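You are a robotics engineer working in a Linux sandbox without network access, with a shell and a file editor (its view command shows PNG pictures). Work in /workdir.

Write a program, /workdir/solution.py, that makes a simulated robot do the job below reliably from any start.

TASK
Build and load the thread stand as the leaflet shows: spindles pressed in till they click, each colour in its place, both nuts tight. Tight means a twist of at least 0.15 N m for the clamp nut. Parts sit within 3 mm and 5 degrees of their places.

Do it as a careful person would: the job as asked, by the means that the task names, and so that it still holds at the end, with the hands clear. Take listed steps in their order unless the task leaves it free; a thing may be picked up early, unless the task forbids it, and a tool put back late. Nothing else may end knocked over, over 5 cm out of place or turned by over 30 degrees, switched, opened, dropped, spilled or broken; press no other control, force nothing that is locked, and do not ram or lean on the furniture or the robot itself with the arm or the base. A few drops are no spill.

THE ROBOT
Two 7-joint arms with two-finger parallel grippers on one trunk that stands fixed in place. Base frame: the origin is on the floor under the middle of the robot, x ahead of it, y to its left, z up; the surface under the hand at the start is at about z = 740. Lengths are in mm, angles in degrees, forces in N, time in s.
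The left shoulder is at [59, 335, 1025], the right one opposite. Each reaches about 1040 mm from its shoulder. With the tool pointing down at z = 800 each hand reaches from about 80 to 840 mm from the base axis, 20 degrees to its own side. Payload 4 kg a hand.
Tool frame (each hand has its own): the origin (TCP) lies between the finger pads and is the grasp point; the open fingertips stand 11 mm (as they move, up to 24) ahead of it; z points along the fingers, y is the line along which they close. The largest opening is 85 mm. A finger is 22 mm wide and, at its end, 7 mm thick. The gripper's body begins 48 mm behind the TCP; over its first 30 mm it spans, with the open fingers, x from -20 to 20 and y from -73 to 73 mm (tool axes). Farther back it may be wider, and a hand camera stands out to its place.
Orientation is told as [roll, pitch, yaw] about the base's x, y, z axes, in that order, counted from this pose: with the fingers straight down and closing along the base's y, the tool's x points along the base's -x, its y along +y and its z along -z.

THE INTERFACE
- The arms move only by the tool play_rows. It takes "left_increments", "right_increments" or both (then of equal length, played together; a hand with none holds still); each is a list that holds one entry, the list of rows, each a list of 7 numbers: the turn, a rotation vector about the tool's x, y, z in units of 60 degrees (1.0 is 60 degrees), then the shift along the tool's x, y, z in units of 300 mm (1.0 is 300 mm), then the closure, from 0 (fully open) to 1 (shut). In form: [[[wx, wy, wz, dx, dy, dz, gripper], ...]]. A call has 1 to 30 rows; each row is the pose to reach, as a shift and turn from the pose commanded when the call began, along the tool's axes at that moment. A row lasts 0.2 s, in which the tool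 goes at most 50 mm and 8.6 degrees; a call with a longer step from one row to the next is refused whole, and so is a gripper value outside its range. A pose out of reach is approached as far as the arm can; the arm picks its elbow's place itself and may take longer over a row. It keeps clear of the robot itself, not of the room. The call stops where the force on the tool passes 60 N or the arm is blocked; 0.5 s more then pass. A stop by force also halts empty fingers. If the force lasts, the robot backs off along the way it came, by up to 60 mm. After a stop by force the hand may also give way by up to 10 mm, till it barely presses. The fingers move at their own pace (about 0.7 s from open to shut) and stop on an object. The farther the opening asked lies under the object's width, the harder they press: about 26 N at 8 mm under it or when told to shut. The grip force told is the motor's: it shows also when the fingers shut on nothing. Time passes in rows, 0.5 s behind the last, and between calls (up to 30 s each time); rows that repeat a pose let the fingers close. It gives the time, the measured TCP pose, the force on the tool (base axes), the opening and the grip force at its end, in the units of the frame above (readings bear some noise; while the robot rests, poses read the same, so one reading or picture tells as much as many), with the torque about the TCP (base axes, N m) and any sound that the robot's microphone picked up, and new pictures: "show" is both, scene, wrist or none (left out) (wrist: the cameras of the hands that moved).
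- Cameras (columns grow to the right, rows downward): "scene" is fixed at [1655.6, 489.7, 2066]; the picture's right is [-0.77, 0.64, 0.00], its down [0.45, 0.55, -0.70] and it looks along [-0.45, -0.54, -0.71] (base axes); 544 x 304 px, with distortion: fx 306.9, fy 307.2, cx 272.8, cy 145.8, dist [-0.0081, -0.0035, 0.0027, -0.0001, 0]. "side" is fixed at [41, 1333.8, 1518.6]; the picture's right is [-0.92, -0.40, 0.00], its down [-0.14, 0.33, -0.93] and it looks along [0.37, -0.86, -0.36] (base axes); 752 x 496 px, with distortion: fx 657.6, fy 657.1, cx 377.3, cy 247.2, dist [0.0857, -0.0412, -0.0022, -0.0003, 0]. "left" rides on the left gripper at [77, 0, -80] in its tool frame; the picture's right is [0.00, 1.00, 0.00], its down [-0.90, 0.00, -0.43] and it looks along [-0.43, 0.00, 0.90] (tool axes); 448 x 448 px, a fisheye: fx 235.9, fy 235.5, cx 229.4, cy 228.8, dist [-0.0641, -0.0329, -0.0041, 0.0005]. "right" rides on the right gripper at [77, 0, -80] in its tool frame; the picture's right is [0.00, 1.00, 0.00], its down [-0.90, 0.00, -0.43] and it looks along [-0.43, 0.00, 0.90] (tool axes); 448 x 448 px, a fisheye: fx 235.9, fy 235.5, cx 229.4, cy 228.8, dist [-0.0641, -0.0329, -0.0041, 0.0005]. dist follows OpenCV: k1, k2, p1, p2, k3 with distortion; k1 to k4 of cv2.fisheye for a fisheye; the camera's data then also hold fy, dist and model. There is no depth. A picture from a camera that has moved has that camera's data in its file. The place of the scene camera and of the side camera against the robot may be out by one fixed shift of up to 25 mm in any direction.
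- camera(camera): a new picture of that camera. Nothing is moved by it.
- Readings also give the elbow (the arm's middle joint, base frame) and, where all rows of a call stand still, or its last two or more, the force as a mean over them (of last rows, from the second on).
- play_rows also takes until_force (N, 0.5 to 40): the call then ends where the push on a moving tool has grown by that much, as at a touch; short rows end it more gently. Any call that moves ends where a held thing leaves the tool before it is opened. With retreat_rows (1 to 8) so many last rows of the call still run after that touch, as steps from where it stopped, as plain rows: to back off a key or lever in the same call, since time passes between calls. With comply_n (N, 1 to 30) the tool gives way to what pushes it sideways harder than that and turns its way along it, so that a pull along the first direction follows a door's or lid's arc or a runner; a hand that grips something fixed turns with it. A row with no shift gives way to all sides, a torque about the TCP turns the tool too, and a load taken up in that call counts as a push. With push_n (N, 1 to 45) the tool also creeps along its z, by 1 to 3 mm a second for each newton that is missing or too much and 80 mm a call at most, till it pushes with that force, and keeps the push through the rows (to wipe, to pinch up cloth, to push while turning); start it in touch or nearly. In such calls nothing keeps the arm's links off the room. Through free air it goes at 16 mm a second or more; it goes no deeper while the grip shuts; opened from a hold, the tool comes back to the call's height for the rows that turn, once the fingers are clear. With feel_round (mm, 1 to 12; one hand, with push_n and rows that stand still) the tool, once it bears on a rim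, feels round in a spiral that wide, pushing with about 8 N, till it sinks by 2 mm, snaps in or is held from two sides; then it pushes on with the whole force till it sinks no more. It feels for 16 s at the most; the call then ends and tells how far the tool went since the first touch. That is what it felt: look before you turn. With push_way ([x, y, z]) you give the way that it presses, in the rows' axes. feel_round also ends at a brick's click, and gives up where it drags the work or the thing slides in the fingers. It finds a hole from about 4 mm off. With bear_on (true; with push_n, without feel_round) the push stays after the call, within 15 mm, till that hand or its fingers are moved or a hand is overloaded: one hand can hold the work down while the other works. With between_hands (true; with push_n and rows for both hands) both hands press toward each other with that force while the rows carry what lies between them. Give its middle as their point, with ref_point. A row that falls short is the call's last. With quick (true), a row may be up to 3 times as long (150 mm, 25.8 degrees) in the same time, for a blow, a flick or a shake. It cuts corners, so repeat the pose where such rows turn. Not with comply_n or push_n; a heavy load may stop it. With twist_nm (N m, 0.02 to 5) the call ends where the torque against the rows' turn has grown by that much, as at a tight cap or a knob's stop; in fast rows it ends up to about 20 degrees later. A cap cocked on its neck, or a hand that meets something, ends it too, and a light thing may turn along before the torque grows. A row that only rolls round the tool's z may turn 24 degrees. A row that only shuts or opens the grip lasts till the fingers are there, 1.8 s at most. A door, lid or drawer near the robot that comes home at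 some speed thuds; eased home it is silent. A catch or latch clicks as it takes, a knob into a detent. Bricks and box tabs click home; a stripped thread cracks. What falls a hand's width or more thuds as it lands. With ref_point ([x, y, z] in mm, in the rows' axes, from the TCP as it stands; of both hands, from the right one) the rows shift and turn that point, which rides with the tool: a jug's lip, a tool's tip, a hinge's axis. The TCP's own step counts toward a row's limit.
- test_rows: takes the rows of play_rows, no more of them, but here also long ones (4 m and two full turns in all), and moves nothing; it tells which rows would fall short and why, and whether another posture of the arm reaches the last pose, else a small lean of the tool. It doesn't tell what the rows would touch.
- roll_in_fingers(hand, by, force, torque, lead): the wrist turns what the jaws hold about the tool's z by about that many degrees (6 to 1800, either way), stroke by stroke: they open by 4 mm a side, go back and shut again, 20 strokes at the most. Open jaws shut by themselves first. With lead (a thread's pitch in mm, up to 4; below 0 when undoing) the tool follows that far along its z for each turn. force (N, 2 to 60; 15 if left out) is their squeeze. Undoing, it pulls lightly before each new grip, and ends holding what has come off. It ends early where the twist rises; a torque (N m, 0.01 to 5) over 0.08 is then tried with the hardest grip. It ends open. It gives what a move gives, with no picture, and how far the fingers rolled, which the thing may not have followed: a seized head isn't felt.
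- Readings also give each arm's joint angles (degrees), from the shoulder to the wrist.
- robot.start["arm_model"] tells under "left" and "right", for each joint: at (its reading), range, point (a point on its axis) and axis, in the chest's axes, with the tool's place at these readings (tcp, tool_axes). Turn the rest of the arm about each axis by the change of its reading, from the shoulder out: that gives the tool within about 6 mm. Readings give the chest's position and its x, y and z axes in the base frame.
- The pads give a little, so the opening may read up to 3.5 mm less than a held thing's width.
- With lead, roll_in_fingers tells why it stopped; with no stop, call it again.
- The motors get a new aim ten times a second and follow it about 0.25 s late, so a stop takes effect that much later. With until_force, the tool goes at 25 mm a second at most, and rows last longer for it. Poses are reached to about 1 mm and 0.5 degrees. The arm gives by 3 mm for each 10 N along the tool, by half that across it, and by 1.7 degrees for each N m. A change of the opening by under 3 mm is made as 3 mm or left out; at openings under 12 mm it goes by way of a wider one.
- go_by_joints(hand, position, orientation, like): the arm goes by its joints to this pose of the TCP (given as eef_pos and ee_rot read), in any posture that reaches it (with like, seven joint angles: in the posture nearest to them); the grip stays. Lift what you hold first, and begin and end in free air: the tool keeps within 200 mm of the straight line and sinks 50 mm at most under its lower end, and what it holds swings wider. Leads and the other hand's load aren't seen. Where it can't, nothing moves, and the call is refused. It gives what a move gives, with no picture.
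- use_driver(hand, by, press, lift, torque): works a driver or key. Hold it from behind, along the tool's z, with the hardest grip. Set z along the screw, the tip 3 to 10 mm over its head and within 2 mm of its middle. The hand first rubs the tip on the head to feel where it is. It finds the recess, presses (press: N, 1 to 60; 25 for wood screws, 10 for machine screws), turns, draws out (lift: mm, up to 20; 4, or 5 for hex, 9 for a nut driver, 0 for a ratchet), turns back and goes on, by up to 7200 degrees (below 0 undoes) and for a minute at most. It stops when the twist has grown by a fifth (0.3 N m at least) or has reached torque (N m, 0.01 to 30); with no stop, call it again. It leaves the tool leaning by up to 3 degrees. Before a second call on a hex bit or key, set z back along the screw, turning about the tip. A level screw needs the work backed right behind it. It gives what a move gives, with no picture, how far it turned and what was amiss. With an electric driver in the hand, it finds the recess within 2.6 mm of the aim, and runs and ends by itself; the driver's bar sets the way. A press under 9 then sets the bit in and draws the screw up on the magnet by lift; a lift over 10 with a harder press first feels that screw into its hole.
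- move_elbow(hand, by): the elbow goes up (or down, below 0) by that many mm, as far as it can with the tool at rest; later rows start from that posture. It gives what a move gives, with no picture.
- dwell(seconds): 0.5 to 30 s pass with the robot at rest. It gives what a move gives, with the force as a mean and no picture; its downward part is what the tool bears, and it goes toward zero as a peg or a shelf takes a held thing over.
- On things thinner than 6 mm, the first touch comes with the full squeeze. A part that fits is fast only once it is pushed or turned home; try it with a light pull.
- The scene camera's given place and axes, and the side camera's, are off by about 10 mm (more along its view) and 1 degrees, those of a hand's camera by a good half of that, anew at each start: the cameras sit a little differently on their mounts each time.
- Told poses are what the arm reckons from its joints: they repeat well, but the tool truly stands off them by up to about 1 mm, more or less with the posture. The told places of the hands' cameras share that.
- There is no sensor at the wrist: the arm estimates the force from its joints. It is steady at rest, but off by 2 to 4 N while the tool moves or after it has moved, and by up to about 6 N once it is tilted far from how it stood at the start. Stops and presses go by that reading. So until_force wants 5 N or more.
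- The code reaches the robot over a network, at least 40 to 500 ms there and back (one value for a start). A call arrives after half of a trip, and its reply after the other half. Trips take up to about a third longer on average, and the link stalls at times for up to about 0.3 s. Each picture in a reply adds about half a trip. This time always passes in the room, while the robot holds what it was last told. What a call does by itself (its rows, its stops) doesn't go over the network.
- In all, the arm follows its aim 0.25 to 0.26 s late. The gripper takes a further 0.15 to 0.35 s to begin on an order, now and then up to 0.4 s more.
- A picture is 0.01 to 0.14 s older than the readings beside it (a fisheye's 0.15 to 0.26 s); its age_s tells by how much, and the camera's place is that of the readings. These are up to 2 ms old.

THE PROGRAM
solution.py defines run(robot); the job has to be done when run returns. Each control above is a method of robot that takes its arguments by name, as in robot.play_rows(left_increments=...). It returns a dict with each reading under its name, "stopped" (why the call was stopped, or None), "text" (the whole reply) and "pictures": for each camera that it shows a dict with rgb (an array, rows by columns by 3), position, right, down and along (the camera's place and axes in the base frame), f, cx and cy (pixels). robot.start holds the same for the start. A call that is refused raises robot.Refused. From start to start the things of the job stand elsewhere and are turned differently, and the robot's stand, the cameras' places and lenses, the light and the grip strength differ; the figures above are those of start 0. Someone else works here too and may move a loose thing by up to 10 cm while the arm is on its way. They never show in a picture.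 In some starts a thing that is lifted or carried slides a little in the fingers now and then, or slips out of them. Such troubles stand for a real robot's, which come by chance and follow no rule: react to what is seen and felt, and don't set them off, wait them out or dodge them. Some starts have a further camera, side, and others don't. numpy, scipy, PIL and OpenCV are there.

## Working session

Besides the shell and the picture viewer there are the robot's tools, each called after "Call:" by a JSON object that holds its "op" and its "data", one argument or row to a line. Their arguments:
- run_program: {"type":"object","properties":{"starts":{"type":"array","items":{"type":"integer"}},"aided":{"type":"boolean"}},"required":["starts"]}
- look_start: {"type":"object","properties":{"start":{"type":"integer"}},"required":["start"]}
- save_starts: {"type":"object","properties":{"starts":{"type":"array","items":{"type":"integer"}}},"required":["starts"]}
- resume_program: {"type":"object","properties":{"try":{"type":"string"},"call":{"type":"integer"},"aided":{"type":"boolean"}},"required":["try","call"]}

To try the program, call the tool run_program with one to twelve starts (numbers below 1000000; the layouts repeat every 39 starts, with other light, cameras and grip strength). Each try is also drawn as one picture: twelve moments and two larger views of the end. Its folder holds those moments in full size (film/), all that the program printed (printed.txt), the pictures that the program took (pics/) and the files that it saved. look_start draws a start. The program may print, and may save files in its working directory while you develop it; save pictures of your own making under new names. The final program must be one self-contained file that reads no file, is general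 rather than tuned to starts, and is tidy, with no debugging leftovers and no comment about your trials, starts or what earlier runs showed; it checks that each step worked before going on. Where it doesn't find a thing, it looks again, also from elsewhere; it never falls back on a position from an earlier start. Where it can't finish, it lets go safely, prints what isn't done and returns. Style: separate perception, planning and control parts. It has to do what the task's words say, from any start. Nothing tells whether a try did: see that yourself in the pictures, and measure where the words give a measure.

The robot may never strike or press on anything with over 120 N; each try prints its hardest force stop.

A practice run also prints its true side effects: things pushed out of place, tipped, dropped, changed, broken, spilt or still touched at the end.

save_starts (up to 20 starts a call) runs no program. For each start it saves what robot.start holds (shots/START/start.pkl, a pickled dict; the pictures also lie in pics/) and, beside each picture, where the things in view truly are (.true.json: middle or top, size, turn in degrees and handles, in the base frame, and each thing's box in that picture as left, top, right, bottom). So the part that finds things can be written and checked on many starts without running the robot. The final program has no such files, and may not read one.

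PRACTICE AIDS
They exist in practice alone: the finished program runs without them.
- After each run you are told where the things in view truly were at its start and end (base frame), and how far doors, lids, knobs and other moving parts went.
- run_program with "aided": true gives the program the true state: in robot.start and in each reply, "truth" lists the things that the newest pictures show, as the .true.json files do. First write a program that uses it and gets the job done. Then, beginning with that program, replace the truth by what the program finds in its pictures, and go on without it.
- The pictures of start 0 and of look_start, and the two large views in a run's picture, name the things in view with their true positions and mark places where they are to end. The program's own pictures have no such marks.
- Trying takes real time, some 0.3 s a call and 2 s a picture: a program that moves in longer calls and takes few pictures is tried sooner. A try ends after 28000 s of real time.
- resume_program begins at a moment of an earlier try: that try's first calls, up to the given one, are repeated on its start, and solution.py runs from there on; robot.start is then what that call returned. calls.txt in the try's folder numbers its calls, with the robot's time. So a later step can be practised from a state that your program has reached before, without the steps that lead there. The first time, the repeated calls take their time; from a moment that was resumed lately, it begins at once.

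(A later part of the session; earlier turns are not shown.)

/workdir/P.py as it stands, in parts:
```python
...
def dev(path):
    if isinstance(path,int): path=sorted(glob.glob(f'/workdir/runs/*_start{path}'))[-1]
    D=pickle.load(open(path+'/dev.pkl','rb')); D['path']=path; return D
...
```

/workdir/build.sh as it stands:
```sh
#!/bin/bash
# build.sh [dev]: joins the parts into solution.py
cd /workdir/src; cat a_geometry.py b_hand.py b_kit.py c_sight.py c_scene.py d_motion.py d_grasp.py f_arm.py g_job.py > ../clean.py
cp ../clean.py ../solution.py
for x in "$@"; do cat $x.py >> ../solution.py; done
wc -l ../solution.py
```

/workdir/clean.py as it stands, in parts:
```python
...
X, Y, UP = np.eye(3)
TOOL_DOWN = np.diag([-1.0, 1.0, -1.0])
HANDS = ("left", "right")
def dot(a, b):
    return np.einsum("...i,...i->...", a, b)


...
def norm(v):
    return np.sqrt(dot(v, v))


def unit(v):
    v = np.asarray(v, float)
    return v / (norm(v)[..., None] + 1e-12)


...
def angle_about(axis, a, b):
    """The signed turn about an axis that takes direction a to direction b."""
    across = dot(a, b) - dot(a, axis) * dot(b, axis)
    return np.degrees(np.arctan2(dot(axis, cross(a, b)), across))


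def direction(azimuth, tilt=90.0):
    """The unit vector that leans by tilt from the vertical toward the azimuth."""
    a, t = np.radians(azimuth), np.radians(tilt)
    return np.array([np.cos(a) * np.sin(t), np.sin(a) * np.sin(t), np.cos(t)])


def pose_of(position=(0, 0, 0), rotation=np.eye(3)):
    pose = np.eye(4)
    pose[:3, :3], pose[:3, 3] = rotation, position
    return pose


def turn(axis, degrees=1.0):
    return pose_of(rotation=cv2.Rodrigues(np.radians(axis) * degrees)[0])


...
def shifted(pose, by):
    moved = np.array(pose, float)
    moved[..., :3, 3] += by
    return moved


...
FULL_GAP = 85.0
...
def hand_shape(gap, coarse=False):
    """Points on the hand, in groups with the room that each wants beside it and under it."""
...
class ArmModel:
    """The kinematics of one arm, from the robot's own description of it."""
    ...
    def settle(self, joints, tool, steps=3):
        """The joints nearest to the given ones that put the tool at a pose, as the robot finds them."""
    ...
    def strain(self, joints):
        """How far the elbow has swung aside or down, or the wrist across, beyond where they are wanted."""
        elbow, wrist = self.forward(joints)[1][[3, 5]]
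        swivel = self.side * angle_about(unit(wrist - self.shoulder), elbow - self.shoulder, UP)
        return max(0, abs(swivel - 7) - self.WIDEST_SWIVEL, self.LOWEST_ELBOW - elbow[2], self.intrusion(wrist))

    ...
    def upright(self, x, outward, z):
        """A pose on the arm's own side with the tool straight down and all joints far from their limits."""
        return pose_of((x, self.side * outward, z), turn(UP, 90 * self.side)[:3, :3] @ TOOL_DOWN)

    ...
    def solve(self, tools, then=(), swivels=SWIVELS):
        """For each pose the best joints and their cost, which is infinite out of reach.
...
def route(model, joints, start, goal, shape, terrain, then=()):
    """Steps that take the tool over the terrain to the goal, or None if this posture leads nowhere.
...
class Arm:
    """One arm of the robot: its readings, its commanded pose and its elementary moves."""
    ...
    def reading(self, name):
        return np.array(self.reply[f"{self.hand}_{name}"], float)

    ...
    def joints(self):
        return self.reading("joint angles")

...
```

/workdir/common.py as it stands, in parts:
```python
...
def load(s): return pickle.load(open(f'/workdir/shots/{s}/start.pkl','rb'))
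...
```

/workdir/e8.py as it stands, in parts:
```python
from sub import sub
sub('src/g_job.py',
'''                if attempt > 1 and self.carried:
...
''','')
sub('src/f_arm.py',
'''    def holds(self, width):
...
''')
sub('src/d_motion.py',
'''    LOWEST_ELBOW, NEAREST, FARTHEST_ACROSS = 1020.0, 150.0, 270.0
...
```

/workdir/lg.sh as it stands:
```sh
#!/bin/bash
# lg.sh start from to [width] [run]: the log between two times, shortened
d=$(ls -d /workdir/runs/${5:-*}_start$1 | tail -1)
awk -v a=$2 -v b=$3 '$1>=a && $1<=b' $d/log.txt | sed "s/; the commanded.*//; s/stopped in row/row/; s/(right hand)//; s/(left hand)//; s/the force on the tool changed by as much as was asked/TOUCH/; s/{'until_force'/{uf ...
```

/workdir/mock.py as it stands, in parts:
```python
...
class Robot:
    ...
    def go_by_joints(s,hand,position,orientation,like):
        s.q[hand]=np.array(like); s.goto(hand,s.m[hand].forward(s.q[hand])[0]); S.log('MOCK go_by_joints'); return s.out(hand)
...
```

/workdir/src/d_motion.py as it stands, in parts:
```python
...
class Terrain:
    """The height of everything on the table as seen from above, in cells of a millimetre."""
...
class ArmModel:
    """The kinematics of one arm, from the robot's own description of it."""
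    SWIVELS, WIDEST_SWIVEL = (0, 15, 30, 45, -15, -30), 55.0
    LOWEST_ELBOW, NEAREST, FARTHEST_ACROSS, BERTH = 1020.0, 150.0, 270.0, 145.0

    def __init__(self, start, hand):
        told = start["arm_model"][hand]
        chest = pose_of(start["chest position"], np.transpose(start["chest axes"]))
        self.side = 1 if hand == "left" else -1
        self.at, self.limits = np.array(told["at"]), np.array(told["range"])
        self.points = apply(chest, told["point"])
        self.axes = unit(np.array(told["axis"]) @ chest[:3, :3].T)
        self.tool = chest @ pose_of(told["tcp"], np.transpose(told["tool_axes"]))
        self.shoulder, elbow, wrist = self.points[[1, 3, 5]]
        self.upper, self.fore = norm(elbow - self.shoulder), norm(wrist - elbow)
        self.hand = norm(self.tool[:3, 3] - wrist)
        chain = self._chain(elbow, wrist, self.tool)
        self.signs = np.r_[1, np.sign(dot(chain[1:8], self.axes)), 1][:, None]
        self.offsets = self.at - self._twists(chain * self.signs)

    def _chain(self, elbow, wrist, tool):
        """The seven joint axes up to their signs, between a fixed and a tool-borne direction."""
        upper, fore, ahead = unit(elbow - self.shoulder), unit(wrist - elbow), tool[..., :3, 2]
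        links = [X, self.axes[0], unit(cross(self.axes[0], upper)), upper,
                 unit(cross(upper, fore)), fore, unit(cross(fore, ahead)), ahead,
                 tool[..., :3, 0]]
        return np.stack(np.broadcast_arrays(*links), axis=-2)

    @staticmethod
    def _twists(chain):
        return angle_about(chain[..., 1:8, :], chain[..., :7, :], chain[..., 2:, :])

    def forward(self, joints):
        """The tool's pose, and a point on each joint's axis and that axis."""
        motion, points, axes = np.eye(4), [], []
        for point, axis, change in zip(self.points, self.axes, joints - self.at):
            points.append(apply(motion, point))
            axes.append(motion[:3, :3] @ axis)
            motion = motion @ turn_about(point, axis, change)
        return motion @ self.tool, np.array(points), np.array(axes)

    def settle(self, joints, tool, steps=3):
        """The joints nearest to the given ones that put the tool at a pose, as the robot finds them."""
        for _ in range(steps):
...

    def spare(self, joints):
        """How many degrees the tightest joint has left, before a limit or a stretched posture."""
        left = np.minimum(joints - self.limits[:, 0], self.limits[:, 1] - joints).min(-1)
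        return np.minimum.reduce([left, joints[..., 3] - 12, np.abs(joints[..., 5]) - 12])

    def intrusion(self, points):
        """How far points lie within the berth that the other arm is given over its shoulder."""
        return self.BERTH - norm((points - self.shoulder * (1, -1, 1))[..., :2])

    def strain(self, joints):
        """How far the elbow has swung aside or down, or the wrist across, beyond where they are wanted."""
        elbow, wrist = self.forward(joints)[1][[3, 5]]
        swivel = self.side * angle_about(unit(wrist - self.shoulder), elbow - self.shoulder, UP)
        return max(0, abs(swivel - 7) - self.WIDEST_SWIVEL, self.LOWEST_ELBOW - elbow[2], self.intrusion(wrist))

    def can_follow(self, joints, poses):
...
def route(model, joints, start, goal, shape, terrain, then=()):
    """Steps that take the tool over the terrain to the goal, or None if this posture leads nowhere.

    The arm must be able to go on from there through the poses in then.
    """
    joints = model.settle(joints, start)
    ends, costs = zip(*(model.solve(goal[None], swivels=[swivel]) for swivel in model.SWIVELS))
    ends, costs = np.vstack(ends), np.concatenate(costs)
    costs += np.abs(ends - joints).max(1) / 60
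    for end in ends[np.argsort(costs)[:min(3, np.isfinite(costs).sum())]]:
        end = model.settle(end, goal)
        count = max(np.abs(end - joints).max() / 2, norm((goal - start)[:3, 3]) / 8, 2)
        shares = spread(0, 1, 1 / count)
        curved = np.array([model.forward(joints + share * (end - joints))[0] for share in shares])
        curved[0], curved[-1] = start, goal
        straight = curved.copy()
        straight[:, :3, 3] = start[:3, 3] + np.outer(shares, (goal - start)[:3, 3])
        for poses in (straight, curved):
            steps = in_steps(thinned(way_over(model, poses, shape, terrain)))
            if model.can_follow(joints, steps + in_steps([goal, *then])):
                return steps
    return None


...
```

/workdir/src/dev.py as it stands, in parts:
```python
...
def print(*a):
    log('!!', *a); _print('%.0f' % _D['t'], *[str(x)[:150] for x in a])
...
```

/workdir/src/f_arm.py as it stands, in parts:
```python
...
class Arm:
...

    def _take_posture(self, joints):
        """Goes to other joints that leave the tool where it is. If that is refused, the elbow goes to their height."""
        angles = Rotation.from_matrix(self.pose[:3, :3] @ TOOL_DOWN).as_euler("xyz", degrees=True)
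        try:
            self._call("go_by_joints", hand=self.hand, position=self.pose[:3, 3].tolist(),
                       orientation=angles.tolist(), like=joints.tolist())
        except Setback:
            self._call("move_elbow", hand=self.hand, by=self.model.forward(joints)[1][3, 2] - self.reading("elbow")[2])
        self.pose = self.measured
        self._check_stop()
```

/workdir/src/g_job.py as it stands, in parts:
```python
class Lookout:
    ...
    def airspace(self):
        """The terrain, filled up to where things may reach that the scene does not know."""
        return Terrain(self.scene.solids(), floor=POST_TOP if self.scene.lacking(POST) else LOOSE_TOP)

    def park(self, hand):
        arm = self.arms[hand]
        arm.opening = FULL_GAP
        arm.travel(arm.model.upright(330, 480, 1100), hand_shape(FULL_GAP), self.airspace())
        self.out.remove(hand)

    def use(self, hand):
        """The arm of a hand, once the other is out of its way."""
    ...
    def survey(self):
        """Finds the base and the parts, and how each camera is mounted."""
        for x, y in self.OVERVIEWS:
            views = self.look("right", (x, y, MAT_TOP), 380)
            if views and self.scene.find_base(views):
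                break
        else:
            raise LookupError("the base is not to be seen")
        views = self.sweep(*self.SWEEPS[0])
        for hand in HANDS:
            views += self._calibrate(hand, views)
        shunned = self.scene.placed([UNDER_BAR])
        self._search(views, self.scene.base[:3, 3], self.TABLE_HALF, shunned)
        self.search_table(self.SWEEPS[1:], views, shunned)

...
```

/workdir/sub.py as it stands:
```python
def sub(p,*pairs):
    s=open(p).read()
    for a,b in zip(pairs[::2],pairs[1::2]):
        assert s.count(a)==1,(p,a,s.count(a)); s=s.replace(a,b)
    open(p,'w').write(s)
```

```bash
cd /workdir && ./lg.sh 409 60 230 330 028; grep -c "does not reach" runs/02[0-6]_*/log.txt | grep -v ":0"; grep -c "finds no way" runs/0[12]*/log.txt | grep -v ":0"
```

```text
 60.7 l 12 [426.7,-83.5,900.2] [0,0,165] F [-1,0,1] gap 85.1 E[236,125,1348] 
 60.7 GO True
 60.7 calibrate left ([504.3,-114.2,769.4], -0.01, [-2.4,-8.6,7.6,-0.3,0.3,0.1])
 60.7 GO [50,40,4,76,-3,64,-31] -> [330,480,1100]
 66.3 l 18 [329.9,480.3,1101.3] [-0,0,90] F [-0,-2,-1] gap 85.1 E[53,334,1446] 
 66.3 GO True
 66.3 GO [84,4,121,98,-4,84,127] -> [501,-186,971]
 69.9 r 13 [501.4,-185.8,971.4] [18,-12,-32] F [-0,-1,0] gap 85.1 E[205,-437,1405] 
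 69.9 GO True
 69.9 GO [139,-26,107,114,39,41,98] -> [561,-254,895]
 72.8 r 8 [560.9,-254.7,894.4] [23,22,-40] F [-2,-3,-1] gap 85.1 
 72.8 GO True
 72.8 GO [133,-59,109,91,27,59,114] -> [439,-126,915]
 72.8 GO False
 72.8 GO [133,-59,109,91,27,59,114] -> [480,-200,950]
 77.6 r 10 [480.1,-200.6,950.5] [0,-0,-90] F [-0,0,1] gap 85.1 E[259,-380,1392] 
 77.6 GO True
 77.6 GO [161,-30,131,97,25,65,52] -> [439,-126,915]
 79.6 r 1 [480.1,-200.5,950.3] [0,-0,-90] F [-0,-0,1] gap 85.1 
 93.9 > go_b r 0 [479.6,-200,950.2] [0,-0,-90] F [0,-1,-1] gap 85.1 E[196,-193,1399] 
 93.9 joints [-140,-27,-142,95,-18,64,92]
 96.4 r 8 [439.3,-126.2,915.4] [20,-13,-122] F [-1,2,2] gap 85.1 
 96.4 GO True
 96.4 GO [-105,-39,-126,97,-8,58,37] -> [430,-134,899]
 99.8 r 10 [429.8,-134.3,899.9] [0,-0,-165] F [-2,-1,1] gap 85.1 E[161,-109,1369] 
 99.8 GO True
 99.8 calibrate right ([503.8,-114.9,770.2], 0.02, [-4.2,6.3,2.4,-0.7,0.2,0.2])
 99.8 search 9 [504,-115,770] [290,590] views 1 20 10s
 99.8 found red cone [425,222,786] 0.82 tilt 0 true-seen [1.1,-0.6,0.2] tilt 0/0
 99.8 found yellow cone [592,139,786] 0.90 tilt 0 true-seen [1,-0.7,0.2] tilt 0/0
 99.8 found blue cone [592,287,786] 0.79 tilt 0 true-seen [1,-0.9,0.3] tilt 0/0
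 99.8 found green cone [480,377,760] 0.80 tilt 94 true-seen [0.3,-0.1,-1] tilt 94/94
 99.8 found purple cone [352,380,760] 0.85 tilt 94 true-seen [0.6,0.1,-1] tilt 94/94
 99.8 found white cone [480,83,786] 0.93 tilt 0 true-seen [0.9,-1.2,0.2] tilt 0/0
 99.8 found spindle [628,-289,764] 0.98 tilt 106 true-seen [0.9,-0.1,0.2] tilt 106/106
 99.8 found spindle [361,-467,764] 0.96 tilt 106 true-seen [1.8,-0.2,0.1] tilt 106/106
 99.8 found spindle [311,-362,763] 0.96 tilt 106 true-seen [1.7,0.8,0.8] tilt 106/106
 99.8 found spindle [558,-525,764] 0.94 tilt 106 true-seen [1.8,0.2,0.2] tilt 106/106
 99.8 found spindle [653,-358,764] 0.94 tilt 106 true-seen [1,0.1,0.2] tilt 106/106
 99.8 found spindle [655,-454,764] 0.93 tilt 106 true-seen [1.5,0.3,0.2] tilt 106/106
 99.8 found nut [304,-488,758] 0.93 tilt 0 true-seen [-23.5,57.1,-4.8] tilt 40/0
 99.8 found nut [280,-432,753] 0.93 tilt 38 true-seen [1.3,0.6,-0.1] tilt 40/38
 99.8 found bobbin [318,211,758] 0.87 tilt 0 true-seen [1,-0.6,0.2] tilt 0/0
 99.8 GO [-118,-34,-124,103,-33,60,22] -> [330,-480,1100]
 115.2 r 14 [331.4,-481.2,1098.9] [0,0,-90] F [0,-1,-1] gap 85.1 E[75,-303,1445] 
 115.2 GO True
 115.2 GO [-13,-1,16,97,0,84,119] -> [629,307,905]
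 119.2 l 15 [628.8,306.6,904.5] [-5,-18,16] F [-1,0,1] gap 85.1 E[279,350,1384] 
 119.2 GO True
 119.2 GO [-4,32,-10,96,12,34,153] -> [643,370,866]
 122.6 l 10 [643.2,370.3,865.9] [-14,11,43] F [0,-0,2] gap 85.1 E[355,442,1304] 
 122.6 GO True
 122.6 GO [-20,49,-13,70,-9,64,150] -> [610,332,902]
 126.2 l 11 [610,332.2,901.7] [10,-17,89] F [0,1,0] gap 85.1 E[367,258,1303] 
 126.2 GO True
 126.2 search [blue cone] [592,287,786] [71,71] views 21 3 1s
 126.2 found blue cone [592,287,786] 0.85 tilt 0 true-seen [0.8,-0.9,0.2] tilt 0/0
 126.2 GO [14,48,13,63,6,81,84] -> [330,480,1100]
 130.8 l 12 [329.4,479.7,1099.7] [-0,0,90] F [1,-1,-0] gap 85.1 E[50,336,1445] 
 130.8 GO True
 130.8 GO [-145,-3,-109,96,-3,83,126] -> [284,-452,966]
 132.4 r 1 [331.2,-480.9,1099.1] [0,0,-90] F [0,-1,-1] gap 85.1 
 138.5 > go_b r 0 [331.6,-481,1099.1] [0,-0,-90] F [-2,-1,1] gap 85.1 E[54,-337,1446] 
 138.5 joints [-76,1,-48,96,1,83,118]
 145.6 r 30 [297.6,-460.2,1005.5] [-12,-6,72] F [-0,-0,1] gap 85.1 E[73,-227,1433] 
 149.4 r 15 [284.3,-451.4,966.6] [5,-19,-16] F [-3,-0,-1] gap 85.1 E[154,-175,1405] 
 149.4 GO True
 149.4 GO [-124,-25,-51,135,-43,63,-99] -> [369,-353,873]
 157 r 30 [322.1,-406.8,924.5] [-9,17,168] F [1,-1,-0] gap 85.1 E[48,-314,1445] 
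 163.8 r 30 [360.8,-362.7,881.8] [-5,9,-12] F [-0,-1,-1] gap 85.1 E[212,-487,1385] 
 166.4 r 9 [369.2,-353.7,872.7] [-10,16,28] F [-0,1,-1] gap 85.1 
 166.4 GO True
 166.4 GO [-30,38,-60,116,46,70,155] -> [298,-386,869]
 174 r 30 [331.5,-370.8,871.1] [14,-19,-132] F [-0,0,0] gap 85.1 E[200,-330,1422] 
 180.6 r 29 [298.8,-386.3,870.1] [10,-17,88] F [-0,-1,-2] gap 85.1 E[192,-390,1420] 
 180.6 GO True
 180.6 search [nut] [280,-432,753] [44,44] views 24 3 0s
 180.6 found nut [280,-431,754] 0.96 tilt 37 true-seen [0.9,0.2,-0.5] tilt 40/37
 180.6 PLAN spindle 1: spindle right direct cost 8.4 from [558,-525,764] tilt 106 tool 56 50 hold [-17.7,0,32.4] w 12.9 26.9 26.9 12.2s
 180.6 GO [-22,20,6,125,-15,53,-51] -> [512,-532,832]
 201.2 r 30 [14.6,-25.9,1005.4] [-35,-8,-131] F [-1,0,-1] gap 85.1 E[60,-338,1446] ["right hand out of reach, approached as far as the arm can: row 30 (row 30: the arm would meet the robots body; short by 5 mm and 1 degrees)"]
 202.3 > move r 0 {by: 400} [14.4,-25.9,1005.4] [-35,-9,-131] F [-0,-1,-2] gap 85.1 E[60,-338,1446] [right hand out of reach, approached as far as the arm can: row 1]
 202.3 joints [14,0,-47,127,-42,60,8]
 202.3 !! Setback with spindle 1: the right hand does not reach there
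 202.3 PLAN spindle 1: spindle right direct cost 9.1 from [558,-525,764] tilt 106 tool 46 60 hold [19.3,0,29.2] w 12.9 26.9 26.9 10.9s
 202.3 GO [14,0,-47,127,-42,60,8] -> [518,-531,839]
 214.6 r 30 [14.4,-25.9,1005.4] [-35,-9,-131] F [-0,-1,-2] gap 85.1 E[60,-338,1446] ["right hand out of reach, approached as far as the arm can: row 1 (row 1: the arm would meet the robots body; short by 31 mm and 4 degrees)"]
 215.7 > move r 0 {by: 400} [14.4,-25.9,1005.4] [-35,-9,-131] F [-0,-0,-2] gap 85.1 E[60,-338,1446] [right hand out of reach, approached as far as the arm can: row 1]
 215.7 joints [14,0,-47,127,-42,60,8]
 215.7 !! Setback with spindle 1: the right hand does not reach there
 215.7 !! Stopped: no way has been found to fit spindle 1. Not done: spindle 1.
 215.7 GO [14,0,-47,127,-42,60,8] -> [330,-480,1100]
 220.1 r 17 [328.9,-481.5,1098.8] [-0,0,-90] F [-2,0,-0] gap 85.1 E[53,-336,1446] 
 220.1 GO True
 220.1 END
runs/014_start20/log.txt:5
runs/015_start23/log.txt:1
runs/015_start31/log.txt:1
runs/016_start52/log.txt:9
```

```bash
cd /workdir && export OMP_NUM_THREADS=1 && cp src/d_motion.py tmp/d_motion_old.py && python3 - <<'EOF'
from sub import sub
sub('src/d_motion.py','''    def spare(self, joints):''','''    @staticmethod
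    def nearest_form(postures, joints):
        """The postures, each with those of the shoulder's equivalent angles that are nearest to the given joints."""
        changes = np.array([postures, postures * (1, -1, 1, 1, 1, 1, 1) + (180, 0, 180, 0, 0, 0, 0)]) - joints
        changes[..., :3] = (changes[..., :3] + 180) % 360 - 180
        return joints + changes[norm(changes).argmin(0), np.arange(len(postures))]

    def spare(self, joints):''',
'''        """How far the elbow has swung aside or down, or the wrist across, beyond where they are wanted."""
        elbow, wrist = self.forward(joints)[1][[3, 5]]
        swivel = self.side * angle_about(unit(wrist - self.shoulder), elbow - self.shoulder, UP)
        return max(0, abs(swivel - 7) - self.WIDEST_SWIVEL, self.LOWEST_ELBOW - elbow[2], self.intrusion(wrist))
''','''        """How far the elbow has swung aside or down, or the hand across or back, beyond where they are wanted."""
        tool, points, _ = self.forward(joints)
        elbow, wrist = points[[3, 5]]
        swivel = self.side * angle_about(unit(wrist - self.shoulder), elbow - self.shoulder, UP)
        return max(0, abs(swivel - 7) - self.WIDEST_SWIVEL, self.LOWEST_ELBOW - elbow[2], self.intrusion(wrist),
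                   self.NEAREST - 40 - min(wrist[0], tool[0, 3]))
''',
'''    ends, costs = np.vstack(ends), np.concatenate(costs)
''','''    ends, costs = model.nearest_form(np.vstack(ends), joints), np.concatenate(costs)
''')
EOF
cat > t67.py <<'EOF'
from P import *
import P
old={k:getattr(P,k) for k in dir(P) if not k.startswith('__')}; exec(open('tmp/d_motion_old.py').read(),old)
st=pickle.load(open('runs/028_start409/arm.pkl','rb')); 
print(np.array(st['arm_model']['right']['range']).tolist())
D=dev('runs/028_start409')
for e in D['events']:
    if e['name']!='go': continue
    T=Terrain([]); T._widened={0:cv2.imdecode(e['heights'],-1)}
    out=[]
    for ns in (old,vars(P)):
        m=ns['ArmModel'](st,e['hand']); s=ns['route'](m,e['joints'],e['pose'],e['goal'],e['shape'],T,e['then'])
        out.append(s and (len(s),int(min(p[0,3] for p in s))))
    print('%.0f'%e['t'],e['hand'],e['joints'].round().astype(int),out)
EOF
timeout 200 python3 t67.py
```

```text
[[-175.0, 175.0], [-126.0, 126.0], [-175.0, 175.0], [2.0, 145.0], [-175.0, 175.0], [-117.0, 117.0], [-175.0, 175.0]]
0 left [ 12  21 -26  78   9  83 142] [(14, 330), (14, 330)]
4 right [119 -33  82  90  33  94 144] [(10, 436), (10, 436)]
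7 right [140 -17 105 108  21  47  77] [(10, 482), (10, 482)]
11 right [150 -39 136  74  26  78  47] [(5, 576), (5, 576)]
14 right [135 -42 141  66  25  80  55] [(5, 426), (5, 426)]
17 right [112 -29 138  88  20  70  68] [(4, 292), (4, 292)]
20 right [ 88 -10 131 112   9  62  99] [(5, 324), (5, 324)]
22 right [121 -22 130 100  19  66  64] [(7, 350), (7, 350)]
26 right [ 99  -4 105 118   4  61 108] [(5, 330), (5, 330)]
28 left [-26  -1   4  97   0  83 120] [(12, 356), (12, 356)]
32 left [11 42 -9 56  6 82 71] [(5, 610), (5, 610)]
35 left [-8 36 -6 68  4 76 76] [(4, 480), (4, 480)]
38 left [-21  21 -10  94   4  66 100] [(4, 350), (4, 350)]
40 left [-22   3 -15 116   1  61 112] [(5, 383), (5, 383)]
43 left [ -6  23 -19  91   8  67  90] [(5, 369), (5, 369)]
46 left [  8  14 -28 105   7  63  81] [(8, 396), (8, 396)]
49 left [ 30  54 -28  39  22  90 103] [(6, 570), (6, 570)]
52 left [ -3  56 -39  66   0  64 113] [(14, 437), (14, 437)]
57 left [60 43  1 73 24 72  6] [(10, 426), (10, 426)]
61 left [ 50  40   4  76  -3  64 -31] [(16, 330), (16, 330)]
66 right [ 84   4 121  98  -4  84 127] [(11, 348), (11, 348)]
70 right [139 -26 107 114  39  41  98] [(6, 509), (6, 509)]
73 right [133 -59 109  91  27  59 114] [None, (22, 439)]
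73 right [133 -59 109  91  27  59 114] [(8, 480), (11, 480)]
78 right [161 -30 131  97  25  65  52] [None, None]
96 right [-105  -39 -126   97   -8   58   37] [(8, 429), (8, 429)]
100 right [-118  -34 -124  103  -33   60   22] [(12, 330), (12, 330)]
115 left [-13  -1  16  97   0  84 119] [(13, 353), (13, 353)]
119 left [ -4  32 -10  96  12  34 153] [(8, 630), (8, 630)]
123 left [-20  49 -13  70  -9  64 150] [(9, 610), (9, 610)]
126 left [14 48 13 63  6 81 84] [(10, 330), (10, 330)]
131 right [-145   -3 -109   96   -3   83  126] [None, (16, 283)]
149 right [-124  -25  -51  135  -43   63  -99] [(67, 285), None]
166 right [-30  38 -60 116  46  70 155] [(57, 298), (56, 298)]
181 right [-22  20   6 125 -15  53 -51] [(108, -312), None]
202 right [ 14   0 -47 127 -42  60   8] [(64, -329), (35, 31)]
216 right [ 14   0 -47 127 -42  60   8] [(15, 36), (15, 36)]
```

```bash
cd /workdir && export OMP_NUM_THREADS=1 && cat > t68.py <<'EOF'
# chains of random goals: how often there is no route
from P import *
import P
which=sys.argv[1]; N=int(sys.argv[2])
ns=vars(P)
if which!='new':
    ns={k:getattr(P,k) for k in dir(P) if not k.startswith('__')}; exec(open(f'tmp/d_motion_{which}.py').read(),ns)
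st=pickle.load(open('runs/028_start409/arm.pkl','rb')); T=Terrain([],floor=800.); shape=hand_shape(30)
rng=np.random.default_rng(1); m=ns['ArmModel'](st,'right'); R=ns['route']
def follow(j,steps):
    for p in steps: j=m.settle(j,p,steps=2)
    return j
def goal():
    while True:
        lean=rng.choice([0,rng.uniform(0,60)]); rot=turn(direction(rng.uniform(0,360)),lean)@turn(UP,rng.uniform(0,360))
        g=pose_of((rng.uniform(280,750),rng.uniform(-540,60),rng.uniform(850,950)),rot[:3,:3]@TOOL_DOWN)
        then=[shifted(g,-60*UP)]
        if m.solve(g[None],then=[then[0][None]])[1][0]<3: return g,then
pose=m.upright(330,480,1100); j=m.settle(m.solve(pose[None])[0][0],pose); fails=[];rows=[];lowx=0;t0=time.time()
for i in range(N):
    g,then=goal(); s=R(m,j,pose,g,shape,T,then)
    if s is None:
        fails.append((j,pose,g,then)); j=m.settle(m.solve(g[None],then=[then[0][None]])[0][0],g)
    else:
        j=follow(j,s); rows.append(len(s)); lowx+=min(p[0,3] for p in s)<100
    pose=g
print(which,'fails',len(fails),'of',N,'rows',np.percentile(rows,[50,90,99]),'near trunk',lowx,'%.0fs'%(time.time()-t0))
pickle.dump(fails,open(f'tmp/fails_{which}.pkl','wb'))
EOF
(timeout 280 python3 t68.py old 300 > tmp/b_old.txt 2>&1; timeout 280 python3 t68.py new 300 > tmp/b_new.txt 2>&1) &
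cat > src/probe.py <<'EOF'

def run(robot):
    np.set_printoptions(precision=0, suppress=True, linewidth=200)
    arm = Arm(robot, "right")
    print("joints", arm.joints, "pos", arm.reading("eef_pos"), arm.reading("ee_rot"), arm.reading("elbow"), arm.gap)
    angles = Rotation.from_matrix(arm.pose[:3, :3] @ TOOL_DOWN).as_euler("xyz", degrees=True)
    for swivel in (0, 30, -30):
        j = arm.model.settle(arm.model.solve(arm.pose[None], swivels=[swivel])[0][0], arm.pose)
        for like in (j, j * (1, -1, 1, 1, 1, 1, 1) - (180 * np.sign(j[0]), 0, 180 * np.sign(j[2]), 0, 0, 0, 0)):
            try:
                r = robot.go_by_joints(hand="right", position=arm.pose[:3, 3].tolist(), orientation=angles.tolist(), like=like.tolist())
                print(swivel, like, "ok", np.array(r["right_joint angles"]), r["right_finger_gap"])
            except robot.Refused as e:
                print(swivel, like, "refused", e)
EOF
./build.sh probe
```

```text
2234 ../solution.py
```

Call:
{"op": "resume_program", "data": {
  "try": "027_start409",
  "call": 85,
  "aided": true
}}

```text
start 409: the program ran to its end; ended at 242 s after 6 calls; force stops 0; side effects: ts pin3 is still touched; picture: runs/029_start409/film.png
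truly, at the start (base frame, mm): red mini cone middle [426.0, 221.0, 786.0], turned 11.0 degrees; yellow mini cone middle [593.0, 138.0, 786.0], turned 81.0 degrees; blue mini cone middle [593.0, 286.0, 786.0], turned 37.0 degrees; green mini cone middle [480.0, 377.0, 759.0], turned 176.0 degrees; white mini cone middle [481.0, 82.0, 786.0], turned 12.0 degrees; purple mini cone middle [353.0, 380.0, 759.0], turned -3.0 degrees; square post middle [570.0, -345.0, 836.0], turned -90.0 degrees; square post middle [570.0, -425.0, 836.0], turned -90.0 degrees; thread guide bar middle [352.0, -115.0, 766.0], turned -90.0 degrees; spare bobbin middle [319.0, 210.0, 758.0], turned 115.0 degrees; cone spindle middle [363.0, -467.0, 764.0], turned -168.0 degrees; cone spindle middle [657.0, -454.0, 764.0], turned 59.0 degrees; cone spindle middle [654.0, -358.0, 764.0], turned 108.0 degrees; cone spindle middle [560.0, -525.0, 764.0], turned -81.0 degrees; cone spindle middle [629.0, -289.0, 764.0], turned 133.0 degrees; cone spindle middle [313.0, -361.0, 764.0], turned -125.0 degrees
truly, at the end (base frame, mm): red mini cone middle [426.0, 221.0, 786.0], turned 11.0 degrees; yellow mini cone middle [593.0, 138.0, 786.0], turned 81.0 degrees; blue mini cone middle [593.0, 286.0, 786.0], turned 37.0 degrees; green mini cone middle [480.0, 377.0, 759.0], turned 176.0 degrees; white mini cone middle [481.0, 82.0, 786.0], turned 12.0 degrees; purple mini cone middle [353.0, 380.0, 759.0], turned -3.0 degrees; square post middle [570.0, -345.0, 836.0], turned -90.0 degrees; square post middle [570.0, -425.0, 836.0], turned -90.0 degrees; thread guide bar middle [352.0, -115.0, 766.0], turned -90.0 degrees; spare bobbin middle [319.0, 210.0, 758.0], turned 115.0 degrees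; cone spindle middle [363.0, -467.0, 764.0], turned -168.0 degrees; cone spindle middle [657.0, -454.0, 764.0], turned 59.0 degrees; cone spindle middle [654.0, -358.0, 764.0], turned 108.0 degrees; cone spindle middle [479.0, -200.0, 927.0], turned 1.0 degrees; cone spindle middle [629.0, -289.0, 764.0], turned 133.0 degrees; cone spindle middle [313.0, -361.0, 764.0], turned -125.0 degrees
joints [150. -45. 101.  97.  46.  78.  32.] pos [ 480. -200.  950.] [ -0.  -0. -90.] [ 323. -464. 1325.] 12.9
0 [ 1245416. -1346441. -1120159.  3200535.   490025. -1853953.  1875632.] refused 1245415.981206385 is not a number from -1000 to 1000
0 [ 1245236.  1346441. -1119979.  3200535.   490025. -1853953.  1875632.] refused 1245235.981206385 is not a number from -1000 to 1000
30 [158. -33. 123.  97.  29.  67.  47.] ok [156. -34. 119.  97.  32.  68.  44.] 12.9
30 [-22.  33. -57.  97.  29.  67.  47.] refused it found no way there; nothing moved
-30 [-130.  -32. -124.   95.  -28.   69.  102.] refused it found no way there; nothing moved
-30 [ 50.  32.  56.  95. -28.  69. 102.] refused it found no way there; nothing moved
```

```bash
cd /workdir; cat tmp/b_old.txt tmp/b_new.txt
```

```text
old fails 160 of 300 rows [17.   40.3  90.64] near trunk 5 54s
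new fails 131 of 300 rows [18.   39.   60.32] near trunk 0 40s
```

```bash
cd /workdir && export OMP_NUM_THREADS=1 && cat > t69.py <<'EOF'
from P import *
import P
st=pickle.load(open('runs/028_start409/arm.pkl','rb')); T=Terrain([],floor=800.); shape=hand_shape(30); m=ArmModel(st,'right')
F=pickle.load(open('tmp/fails_new.pkl','rb')); why=[]
def can_follow(joints,poses):
    most=m.strain(joints)+1
    for i,pose in enumerate(poses):
        b,joints=joints,m.settle(joints,pose,steps=2)
        r='limit' if m.spare(joints)<min(3,m.spare(b)-1) else 'jump' if np.abs(joints-b).max()>40 else 'strain' if m.strain(joints)>most else None
        if r: why.append((r,i,len(poses),joints.round().astype(int).tolist())); return False
    return True
m.can_follow=can_follow
for j,pose,g,then in F[:24]:
    why.clear(); route(m,j,pose,g,shape,T,then); print(j.round().astype(int),'->',m.solve(g[None])[0][0].round().astype(int),why[:1])
neg=[]
for s in range(39):
    S=load(s); neg.append((s,int(S['left_joint angles'][1]),int(S['right_joint angles'][1])))
print([n for n in neg if min(n[1:])<0])
EOF
timeout 200 python3 t69.py
```

```text
[ 28  38  61 108 -39  59 -81] -> [ 164  -56 -162   54  -16  105 -161] [('strain', 6, 12, [8, 58, 62, 69, -41, 103, -121])]
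[ 164  -56 -162   52  -16  107 -160] -> [147 -14 115 133  19  43 105] [('limit', 5, 61, [161, -48, -173, 67, -11, 96, -123])]
[144 -14 115 133  19  43 108] -> [-121  -31 -151  100  -16   55    9] [('limit', 6, 21, [172, -11, 133, 133, 28, 32, 49])]
[-110  -36 -129   97  -32   62   24] -> [-129  -41 -133   94  -37   30 -118] [('strain', 13, 26, [-113, -47, -108, 95, -55, 57, -43])]
[-132  -40 -134   91  -38   32 -117] -> [157 -66 131  35  44  90 107] [('limit', 21, 41, [-173, -48, -170, 57, -8, 71, 5])]
[107  30  95 122 -33  65  36] -> [ 152  -48  140   66   30   77 -100] [('strain', 12, 22, [38, 44, 79, 100, -58, 79, 4])]
[120 -37 130  96  20  63 -80] -> [-120  -42 -135   84  -29   67   44] [('limit', 17, 22, [175, -52, 109, 87, 49, 77, -25])]
[-122  -42 -136   81  -30   70   45] -> [ 162  -68  132   34   44   89 -116] [('strain', 10, 28, [-145, -58, -122, 59, -39, 88, -5])]
[ 162  -68  131   32   44   89 -115] -> [144 -48 139  76  32  68  88] [('strain', 23, 36, [139, -64, 107, 68, 61, 85, 14])]
[143 -48 139  75  32  68  88] -> [-149  -59 -145   50  -29   80   26] [('limit', 6, 13, [173, -55, 151, 55, 21, 83, 34])]
[-151  -58 -146   46  -29   82   26] -> [-141  -39 -130  109   -8   63 -127] [('strain', 14, 28, [-132, -53, -114, 87, -32, 77, -53])]
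[-143  -39 -130  106   -8   64 -126] -> [-149  -50 -141   69  -49   71  111] [('limit', 20, 42, [-165, -35, -173, 87, -4, 64, -23])]
[-150  -50 -142   65  -49   74  111] -> [-149  -48 -139   82  -36   56  -56] [('strain', 18, 30, [-142, -55, -118, 75, -58, 74, 7])]
[-151  -47 -139   79  -36   58  -56] -> [-125  -50 -141   68  -34   84  105] [('limit', 22, 36, [-151, -45, -173, 69, -12, 76, 41])]
[-126  -49 -141   64  -34   86  106] -> [-117  -47 -138   84  -32   63  -84] [('strain', 16, 34, [-114, -54, -118, 73, -48, 83, 14])]
[-159  -62 -165   61   15  110   41] -> [-126  -29 -150  105  -16   52  152] [('limit', 2, 21, [-158, -55, -173, 68, 15, 103, 54])]
[-128  -29 -150  102  -16   54  154] -> [169 -65 148  24  29  96 -72] [('strain', 21, 41, [-149, -54, -118, 65, -41, 83, 48])]
[169 -66 148  20  29  97 -70] -> [-164  -30  149  137  125   31 -112] [('limit', 1, 26, [172, -56, 152, 44, 34, 85, -80])]
[-195  -61  112   71   56   81   82] -> [158 -61 126  77  -1  67 151] [('strain', 2, 12, [-197, -66, 105, 66, 49, 87, 98])]
[158 -61 126  77  -1  68 151] -> [-146  -48 -139   81  -31   64 -102] [('limit', 10, 45, [172, -55, 152, 65, -10, 81, 84])]
[-147  -48 -139   78  -32   66 -101] -> [-142  -63 -145   79   29   64 -161] [('strain', 5, 13, [-139, -63, -124, 66, -14, 75, -123])]
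[-143  -62 -145   76   29   64 -160] -> [-143  -36 -129   91  -28   68  -91] [('limit', 9, 12, [-171, -28, -172, 89, -4, 63, -112])]
[-145  -35 -129   88  -29   70  -91] -> [153 -66 147  36  30  84 132] [('limit', 18, 41, [-172, -49, -158, 59, -6, 84, 10])]
[125 -24 157 120  15  39  91] -> [-139  -55  142  110   79   91   35] [('limit', 7, 21, [174, -35, 153, 110, 36, 66, 69])]
[(10, -45, 20), (18, 18, -34)]
```

```bash
cd /workdir && export OMP_NUM_THREADS=1 && python3 - <<'EOF'
from sub import sub
sub('src/d_motion.py','''    SWIVELS, WIDEST_SWIVEL = (0, 15, 30, 45, -15, -30), 55.0
''','''    USUAL = np.array([0.0, 30.0, 0.0, 90.0, 0.0, 60.0, 0.0])       # shoulder and wrist bent the way that is planned for
    SWIVELS, WIDEST_SWIVEL = (0, 15, 30, 45, -15, -30), 55.0
''','''        self.shoulder, elbow, wrist = self.points[[1, 3, 5]]
        self.upper, self.fore = norm(elbow - self.shoulder), norm(wrist - elbow)
        self.hand = norm(self.tool[:3, 3] - wrist)
        chain = self._chain(elbow, wrist, self.tool)
        self.signs = np.r_[1, np.sign(dot(chain[1:8], self.axes)), 1][:, None]
        self.offsets = self.at - self._twists(chain * self.signs)
''','''        tool, points, axes = self.forward(self.USUAL)
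        self.shoulder, elbow, wrist = points[[1, 3, 5]]
        self.upper, self.fore = norm(elbow - self.shoulder), norm(wrist - elbow)
        self.hand = norm(tool[:3, 3] - wrist)
        chain = self._chain(elbow, wrist, tool)
        self.signs = np.r_[1, np.sign(dot(chain[1:8], axes)), 1][:, None]
        self.offsets = self.USUAL - self._twists(chain * self.signs)
''')
sub('src/f_arm.py','''    def _take_posture(self, joints):''','''    def unwind(self):
        """With the upper arm upright, takes the shoulder's first and third joints back from near their limits."""
        if np.abs(self.joints[:3]).max() > 90:
            self._take_posture(self.model.settle(np.r_[0, 0, 0, self.joints[3:]], self.pose, steps=6))

    def _take_posture(self, joints):''')
sub('src/g_job.py','''hand_shape(FULL_GAP), self.airspace())
        self.out.remove(hand)
''','''hand_shape(FULL_GAP), self.airspace())
        arm.unwind()
        self.out.remove(hand)
''','''        """Finds the base and the parts, and how each camera is mounted."""
''','''        """Finds the base and the parts, and how each camera is mounted."""
        for hand in HANDS:
            self.park(hand)
''')
EOF
cat > t70.py <<'EOF'
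from P import *
import P
old={k:getattr(P,k) for k in dir(P) if not k.startswith('__')}; exec(open('tmp/d_motion_old.py').read(),old)
J=[]
sts=[load(s) for s in range(39)]+[pickle.load(open('runs/028_start409/arm.pkl','rb'))]
for s,S in enumerate(sts):
    for h in HANDS:
        a,b=old['ArmModel'](S,h),ArmModel(S,h); J.append(a.at)
        g=np.array([b.upright(500,100,850),b.upright(600,400,900)]); ja,jb=a.solve(g)[0],b.solve(g)[0]
        ea,eb=(max(norm((m.forward(j)[0]-p)[:3,3]) for j,p in zip(js,g)) for m,js in ((a,ja),(b,jb)))
        start=b.forward(b.at)[0]; park=b.upright(330,480,1100)
        steps=route(b,b.at,start,park,hand_shape(85),Terrain([],floor=930.)); j=b.at
        for p in steps or []: j=b.settle(j,p,steps=2)
        like=b.settle(np.r_[0,0,0,j[3:]],park,steps=6)
        if a.at[1]<0 or s<2 or not steps or abs(ja-jb).max()>2 or abs(j[:3]).max()>90: print(s,h,a.at.round(),'diff %.1f'%abs(ja-jb).max(),'ik err %.1f %.1f'%(ea,eb),steps and len(steps),'park',j.round(),'like',like.round())
print(np.min(J,0),np.max(J,0))
EOF
timeout 200 python3 t70.py; timeout 200 python3 t68.py new 300; grep -n "go_by_joints" -A14 mock.py | head -40; grep -n "load(" mock.py
```

```text
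0 left [-12.  32. -48.  83.  23.  76. 143.] diff 0.9 ik err 10.9 3.1 14 park [-57.   0. -28.  96.   0.  83. 119.] like [-14.  -1.  15.  97.   0.  83. 119.]
0 right [-37.  31. -76.  82.  30.  89. 143.] diff 1.6 ik err 15.3 3.0 18 park [-98.   3. -70.  96.   3.  83. 117.] like [-14.  -1.  15.  97.   0.  83. 119.]
1 left [-15.  25. -45.  81.  18.  81. 150.] diff 1.0 ik err 10.6 3.1 16 park [-52.   0. -23.  96.   0.  83. 119.] like [-14.  -1.  15.  97.   0.  83. 119.]
1 right [-40.  39. -83.  91.  39.  84. 134.] diff 1.7 ik err 16.8 3.1 17 park [-105.   15.  -93.   95.   15.   85.  102.] like [-14.  -1.  15.  97.   0.  83. 119.]
2 right [-37.  33. -73.  90.  32.  81. 141.] diff 1.6 ik err 15.7 3.1 18 park [-94.   3. -66.  96.   2.  83. 118.] like [-14.  -1.  15.  97.   0.  83. 119.]
7 right [-36.  31. -76.  82.  30.  90. 143.] diff 1.6 ik err 15.3 3.1 18 park [-96.   3. -69.  96.   3.  83. 117.] like [-14.  -1.  15.  97.   0.  83. 119.]
10 left [135. -46.  80.  91.  45.  96. 128.] diff 155.3 ik err 21.3 3.1 13 park [ 77. -31.  69.  99.  29.  93.  80.] like [-13.  -1.  16.  98.   0.  83. 119.]
11 right [-43.  33. -84.  81.  33.  94. 142.] diff 1.8 ik err 16.1 3.1 16 park [-107.   11.  -89.   96.   11.   84.  107.] like [-14.  -1.  15.  97.   0.  83. 119.]
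13 left [  59.   24.   81.   93.  -24.   84. -156.] diff 2.0 ik err 15.0 3.1 44 park [ 33.  -4.  59.  98.   3.  83. 116.] like [-14.  -1.  15.  97.   0.  83. 119.]
18 right [121. -35.  82.  91.  35.  94. 142.] diff 155.4 ik err 23.2 3.1 16 park [ 68. -20.  74.  99.  20.  88.  94.] like [-14.  -1.  15.  97.   0.  83. 119.]
22 right [-40.  35. -81.  87.  34.  88. 139.] diff 1.7 ik err 16.2 3.1 17 park [-107.    9.  -86.   96.    9.   84.  109.] like [-14.  -1.  15.  98.   0.  83. 119.]
23 right [-40.  39. -83.  92.  39.  84. 134.] diff 1.7 ik err 16.7 3.1 17 park [-105.   15.  -93.   96.   15.   85.  101.] like [-14.  -1.  15.  97.   0.  83. 119.]
28 left [-34.  27. -83.  89.  27.  88. 131.] diff 1.6 ik err 15.7 3.1 15 park [-106.   12.  -89.   95.   12.   85.  106.] like [-14.  -1.  15.  97.   0.  83. 119.]
35 right [-38.  35. -80.  87.  35.  87. 138.] diff 1.7 ik err 16.0 3.1 18 park [-106.    9.  -86.   96.    9.   84.  110.] like [-14.  -1.  15.  97.   0.  83. 119.]
36 right [-42.  36. -83.  88.  36.  87. 138.] diff 1.7 ik err 16.4 3.1 17 park [-106.   12.  -90.   96.   12.   85.  105.] like [-14.  -1.  15.  97.   0.  83. 119.]
39 right [119. -33.  82.  90.  33.  94. 144.] diff 155.5 ik err 23.6 3.0 16 park [ 66. -19.  74.  99.  18.  87.  96.] like [-14.  -1.  15.  98.   0.  83. 119.]
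[ -52.83  -45.55  -84.42   58.35  -36.77   72.1  -155.73] [134.9   40.8   82.07  96.17  45.13  96.45 165.53]
new fails 15 of 300 rows [21.   44.   63.48] near trunk 0 21s
100:    def go_by_joints(s,hand,position,orientation,like):
101:        s.q[hand]=np.array(like); s.goto(hand,s.m[hand].forward(s.q[hand])[0]); S.log('MOCK go_by_joints'); return s.out(hand)
102-    def move_elbow(s,hand,by):
103-        S.log('MOCK move_elbow'); return s.out(hand)
104-    def camera(s,camera):
105-        c=dict(s.cam[camera]); T=s.T[camera]; told=T@pose_of(LENS_IN_TOOL,np.array([[0,1,0],[-.9026,0,-.4305],[-.4305,0,.9026]]).T); P=nudged(told,s.mount[camera])
106-        if camera not in s.rays:
107-            o=(grid(np.arange(448),np.arange(448))[:,::-1]-(c['cx'],c['cy']))/(c['f'],c['fy']); a=np.linspace(0,1.25,200); th=np.interp(norm(o),a*np.polyval(np.r_[c['dist'][::-1],1],a*a),a)
108-            s.rays[camera]=np.c_[unit(o)*np.sin(th)[:,None],np.cos(th)]
109-        W=s.rays[camera]@P[:3,:3].T; e=P[:3,3]; Z=np.where(W[:,2]<-.01,(740-e[2])/W[:,2],1e5); I=np.tile(np.array(COL['wood'],float),(len(W),1))
110-        L=[(q,COL['dark']) for q in [q.moved(T) for q in finger_ends(s.gap[camera])+finger_links(s.gap[camera])+[PALM]]]
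111-        L+=[(q,COL[c]) for q,c in s.fix]+[(Solid(s.B@q.pose,q.half+(0,0,.3),q.radii),(15,15,15)) for q in BASE.openings]
112-        for t in s.things:
113-            L+=[(q.moved(t.pose),COL[t.kind.look]) for q in t.kind.solids]+[(Solid(t.pose@q.pose,q.half+(0,0,.3),q.radii),(15,15,15)) for q in t.kind.openings]
114-        for q,col in L:
115-            d=q.pose[:3,3]-e; r=norm(q.half)/norm(d); i=np.flatnonzero(W@unit(d)>np.sqrt(1-r*r)) if r<1 else np.arange(len(W))
16:        s.start=load(n); s.cam={h:s.start['pictures'][h] for h in HANDS}; s.o={k:v for k,v in s.start.items() if k not in('pictures','arm_model')}; s.o['time']=0
23:        if n in DS and seed<39: s.things+=[Thing(K[a],p) for a,p,_ in pickle.load(open(f'/workdir/tmp/found{n}.pkl','rb')) if a in K]
```

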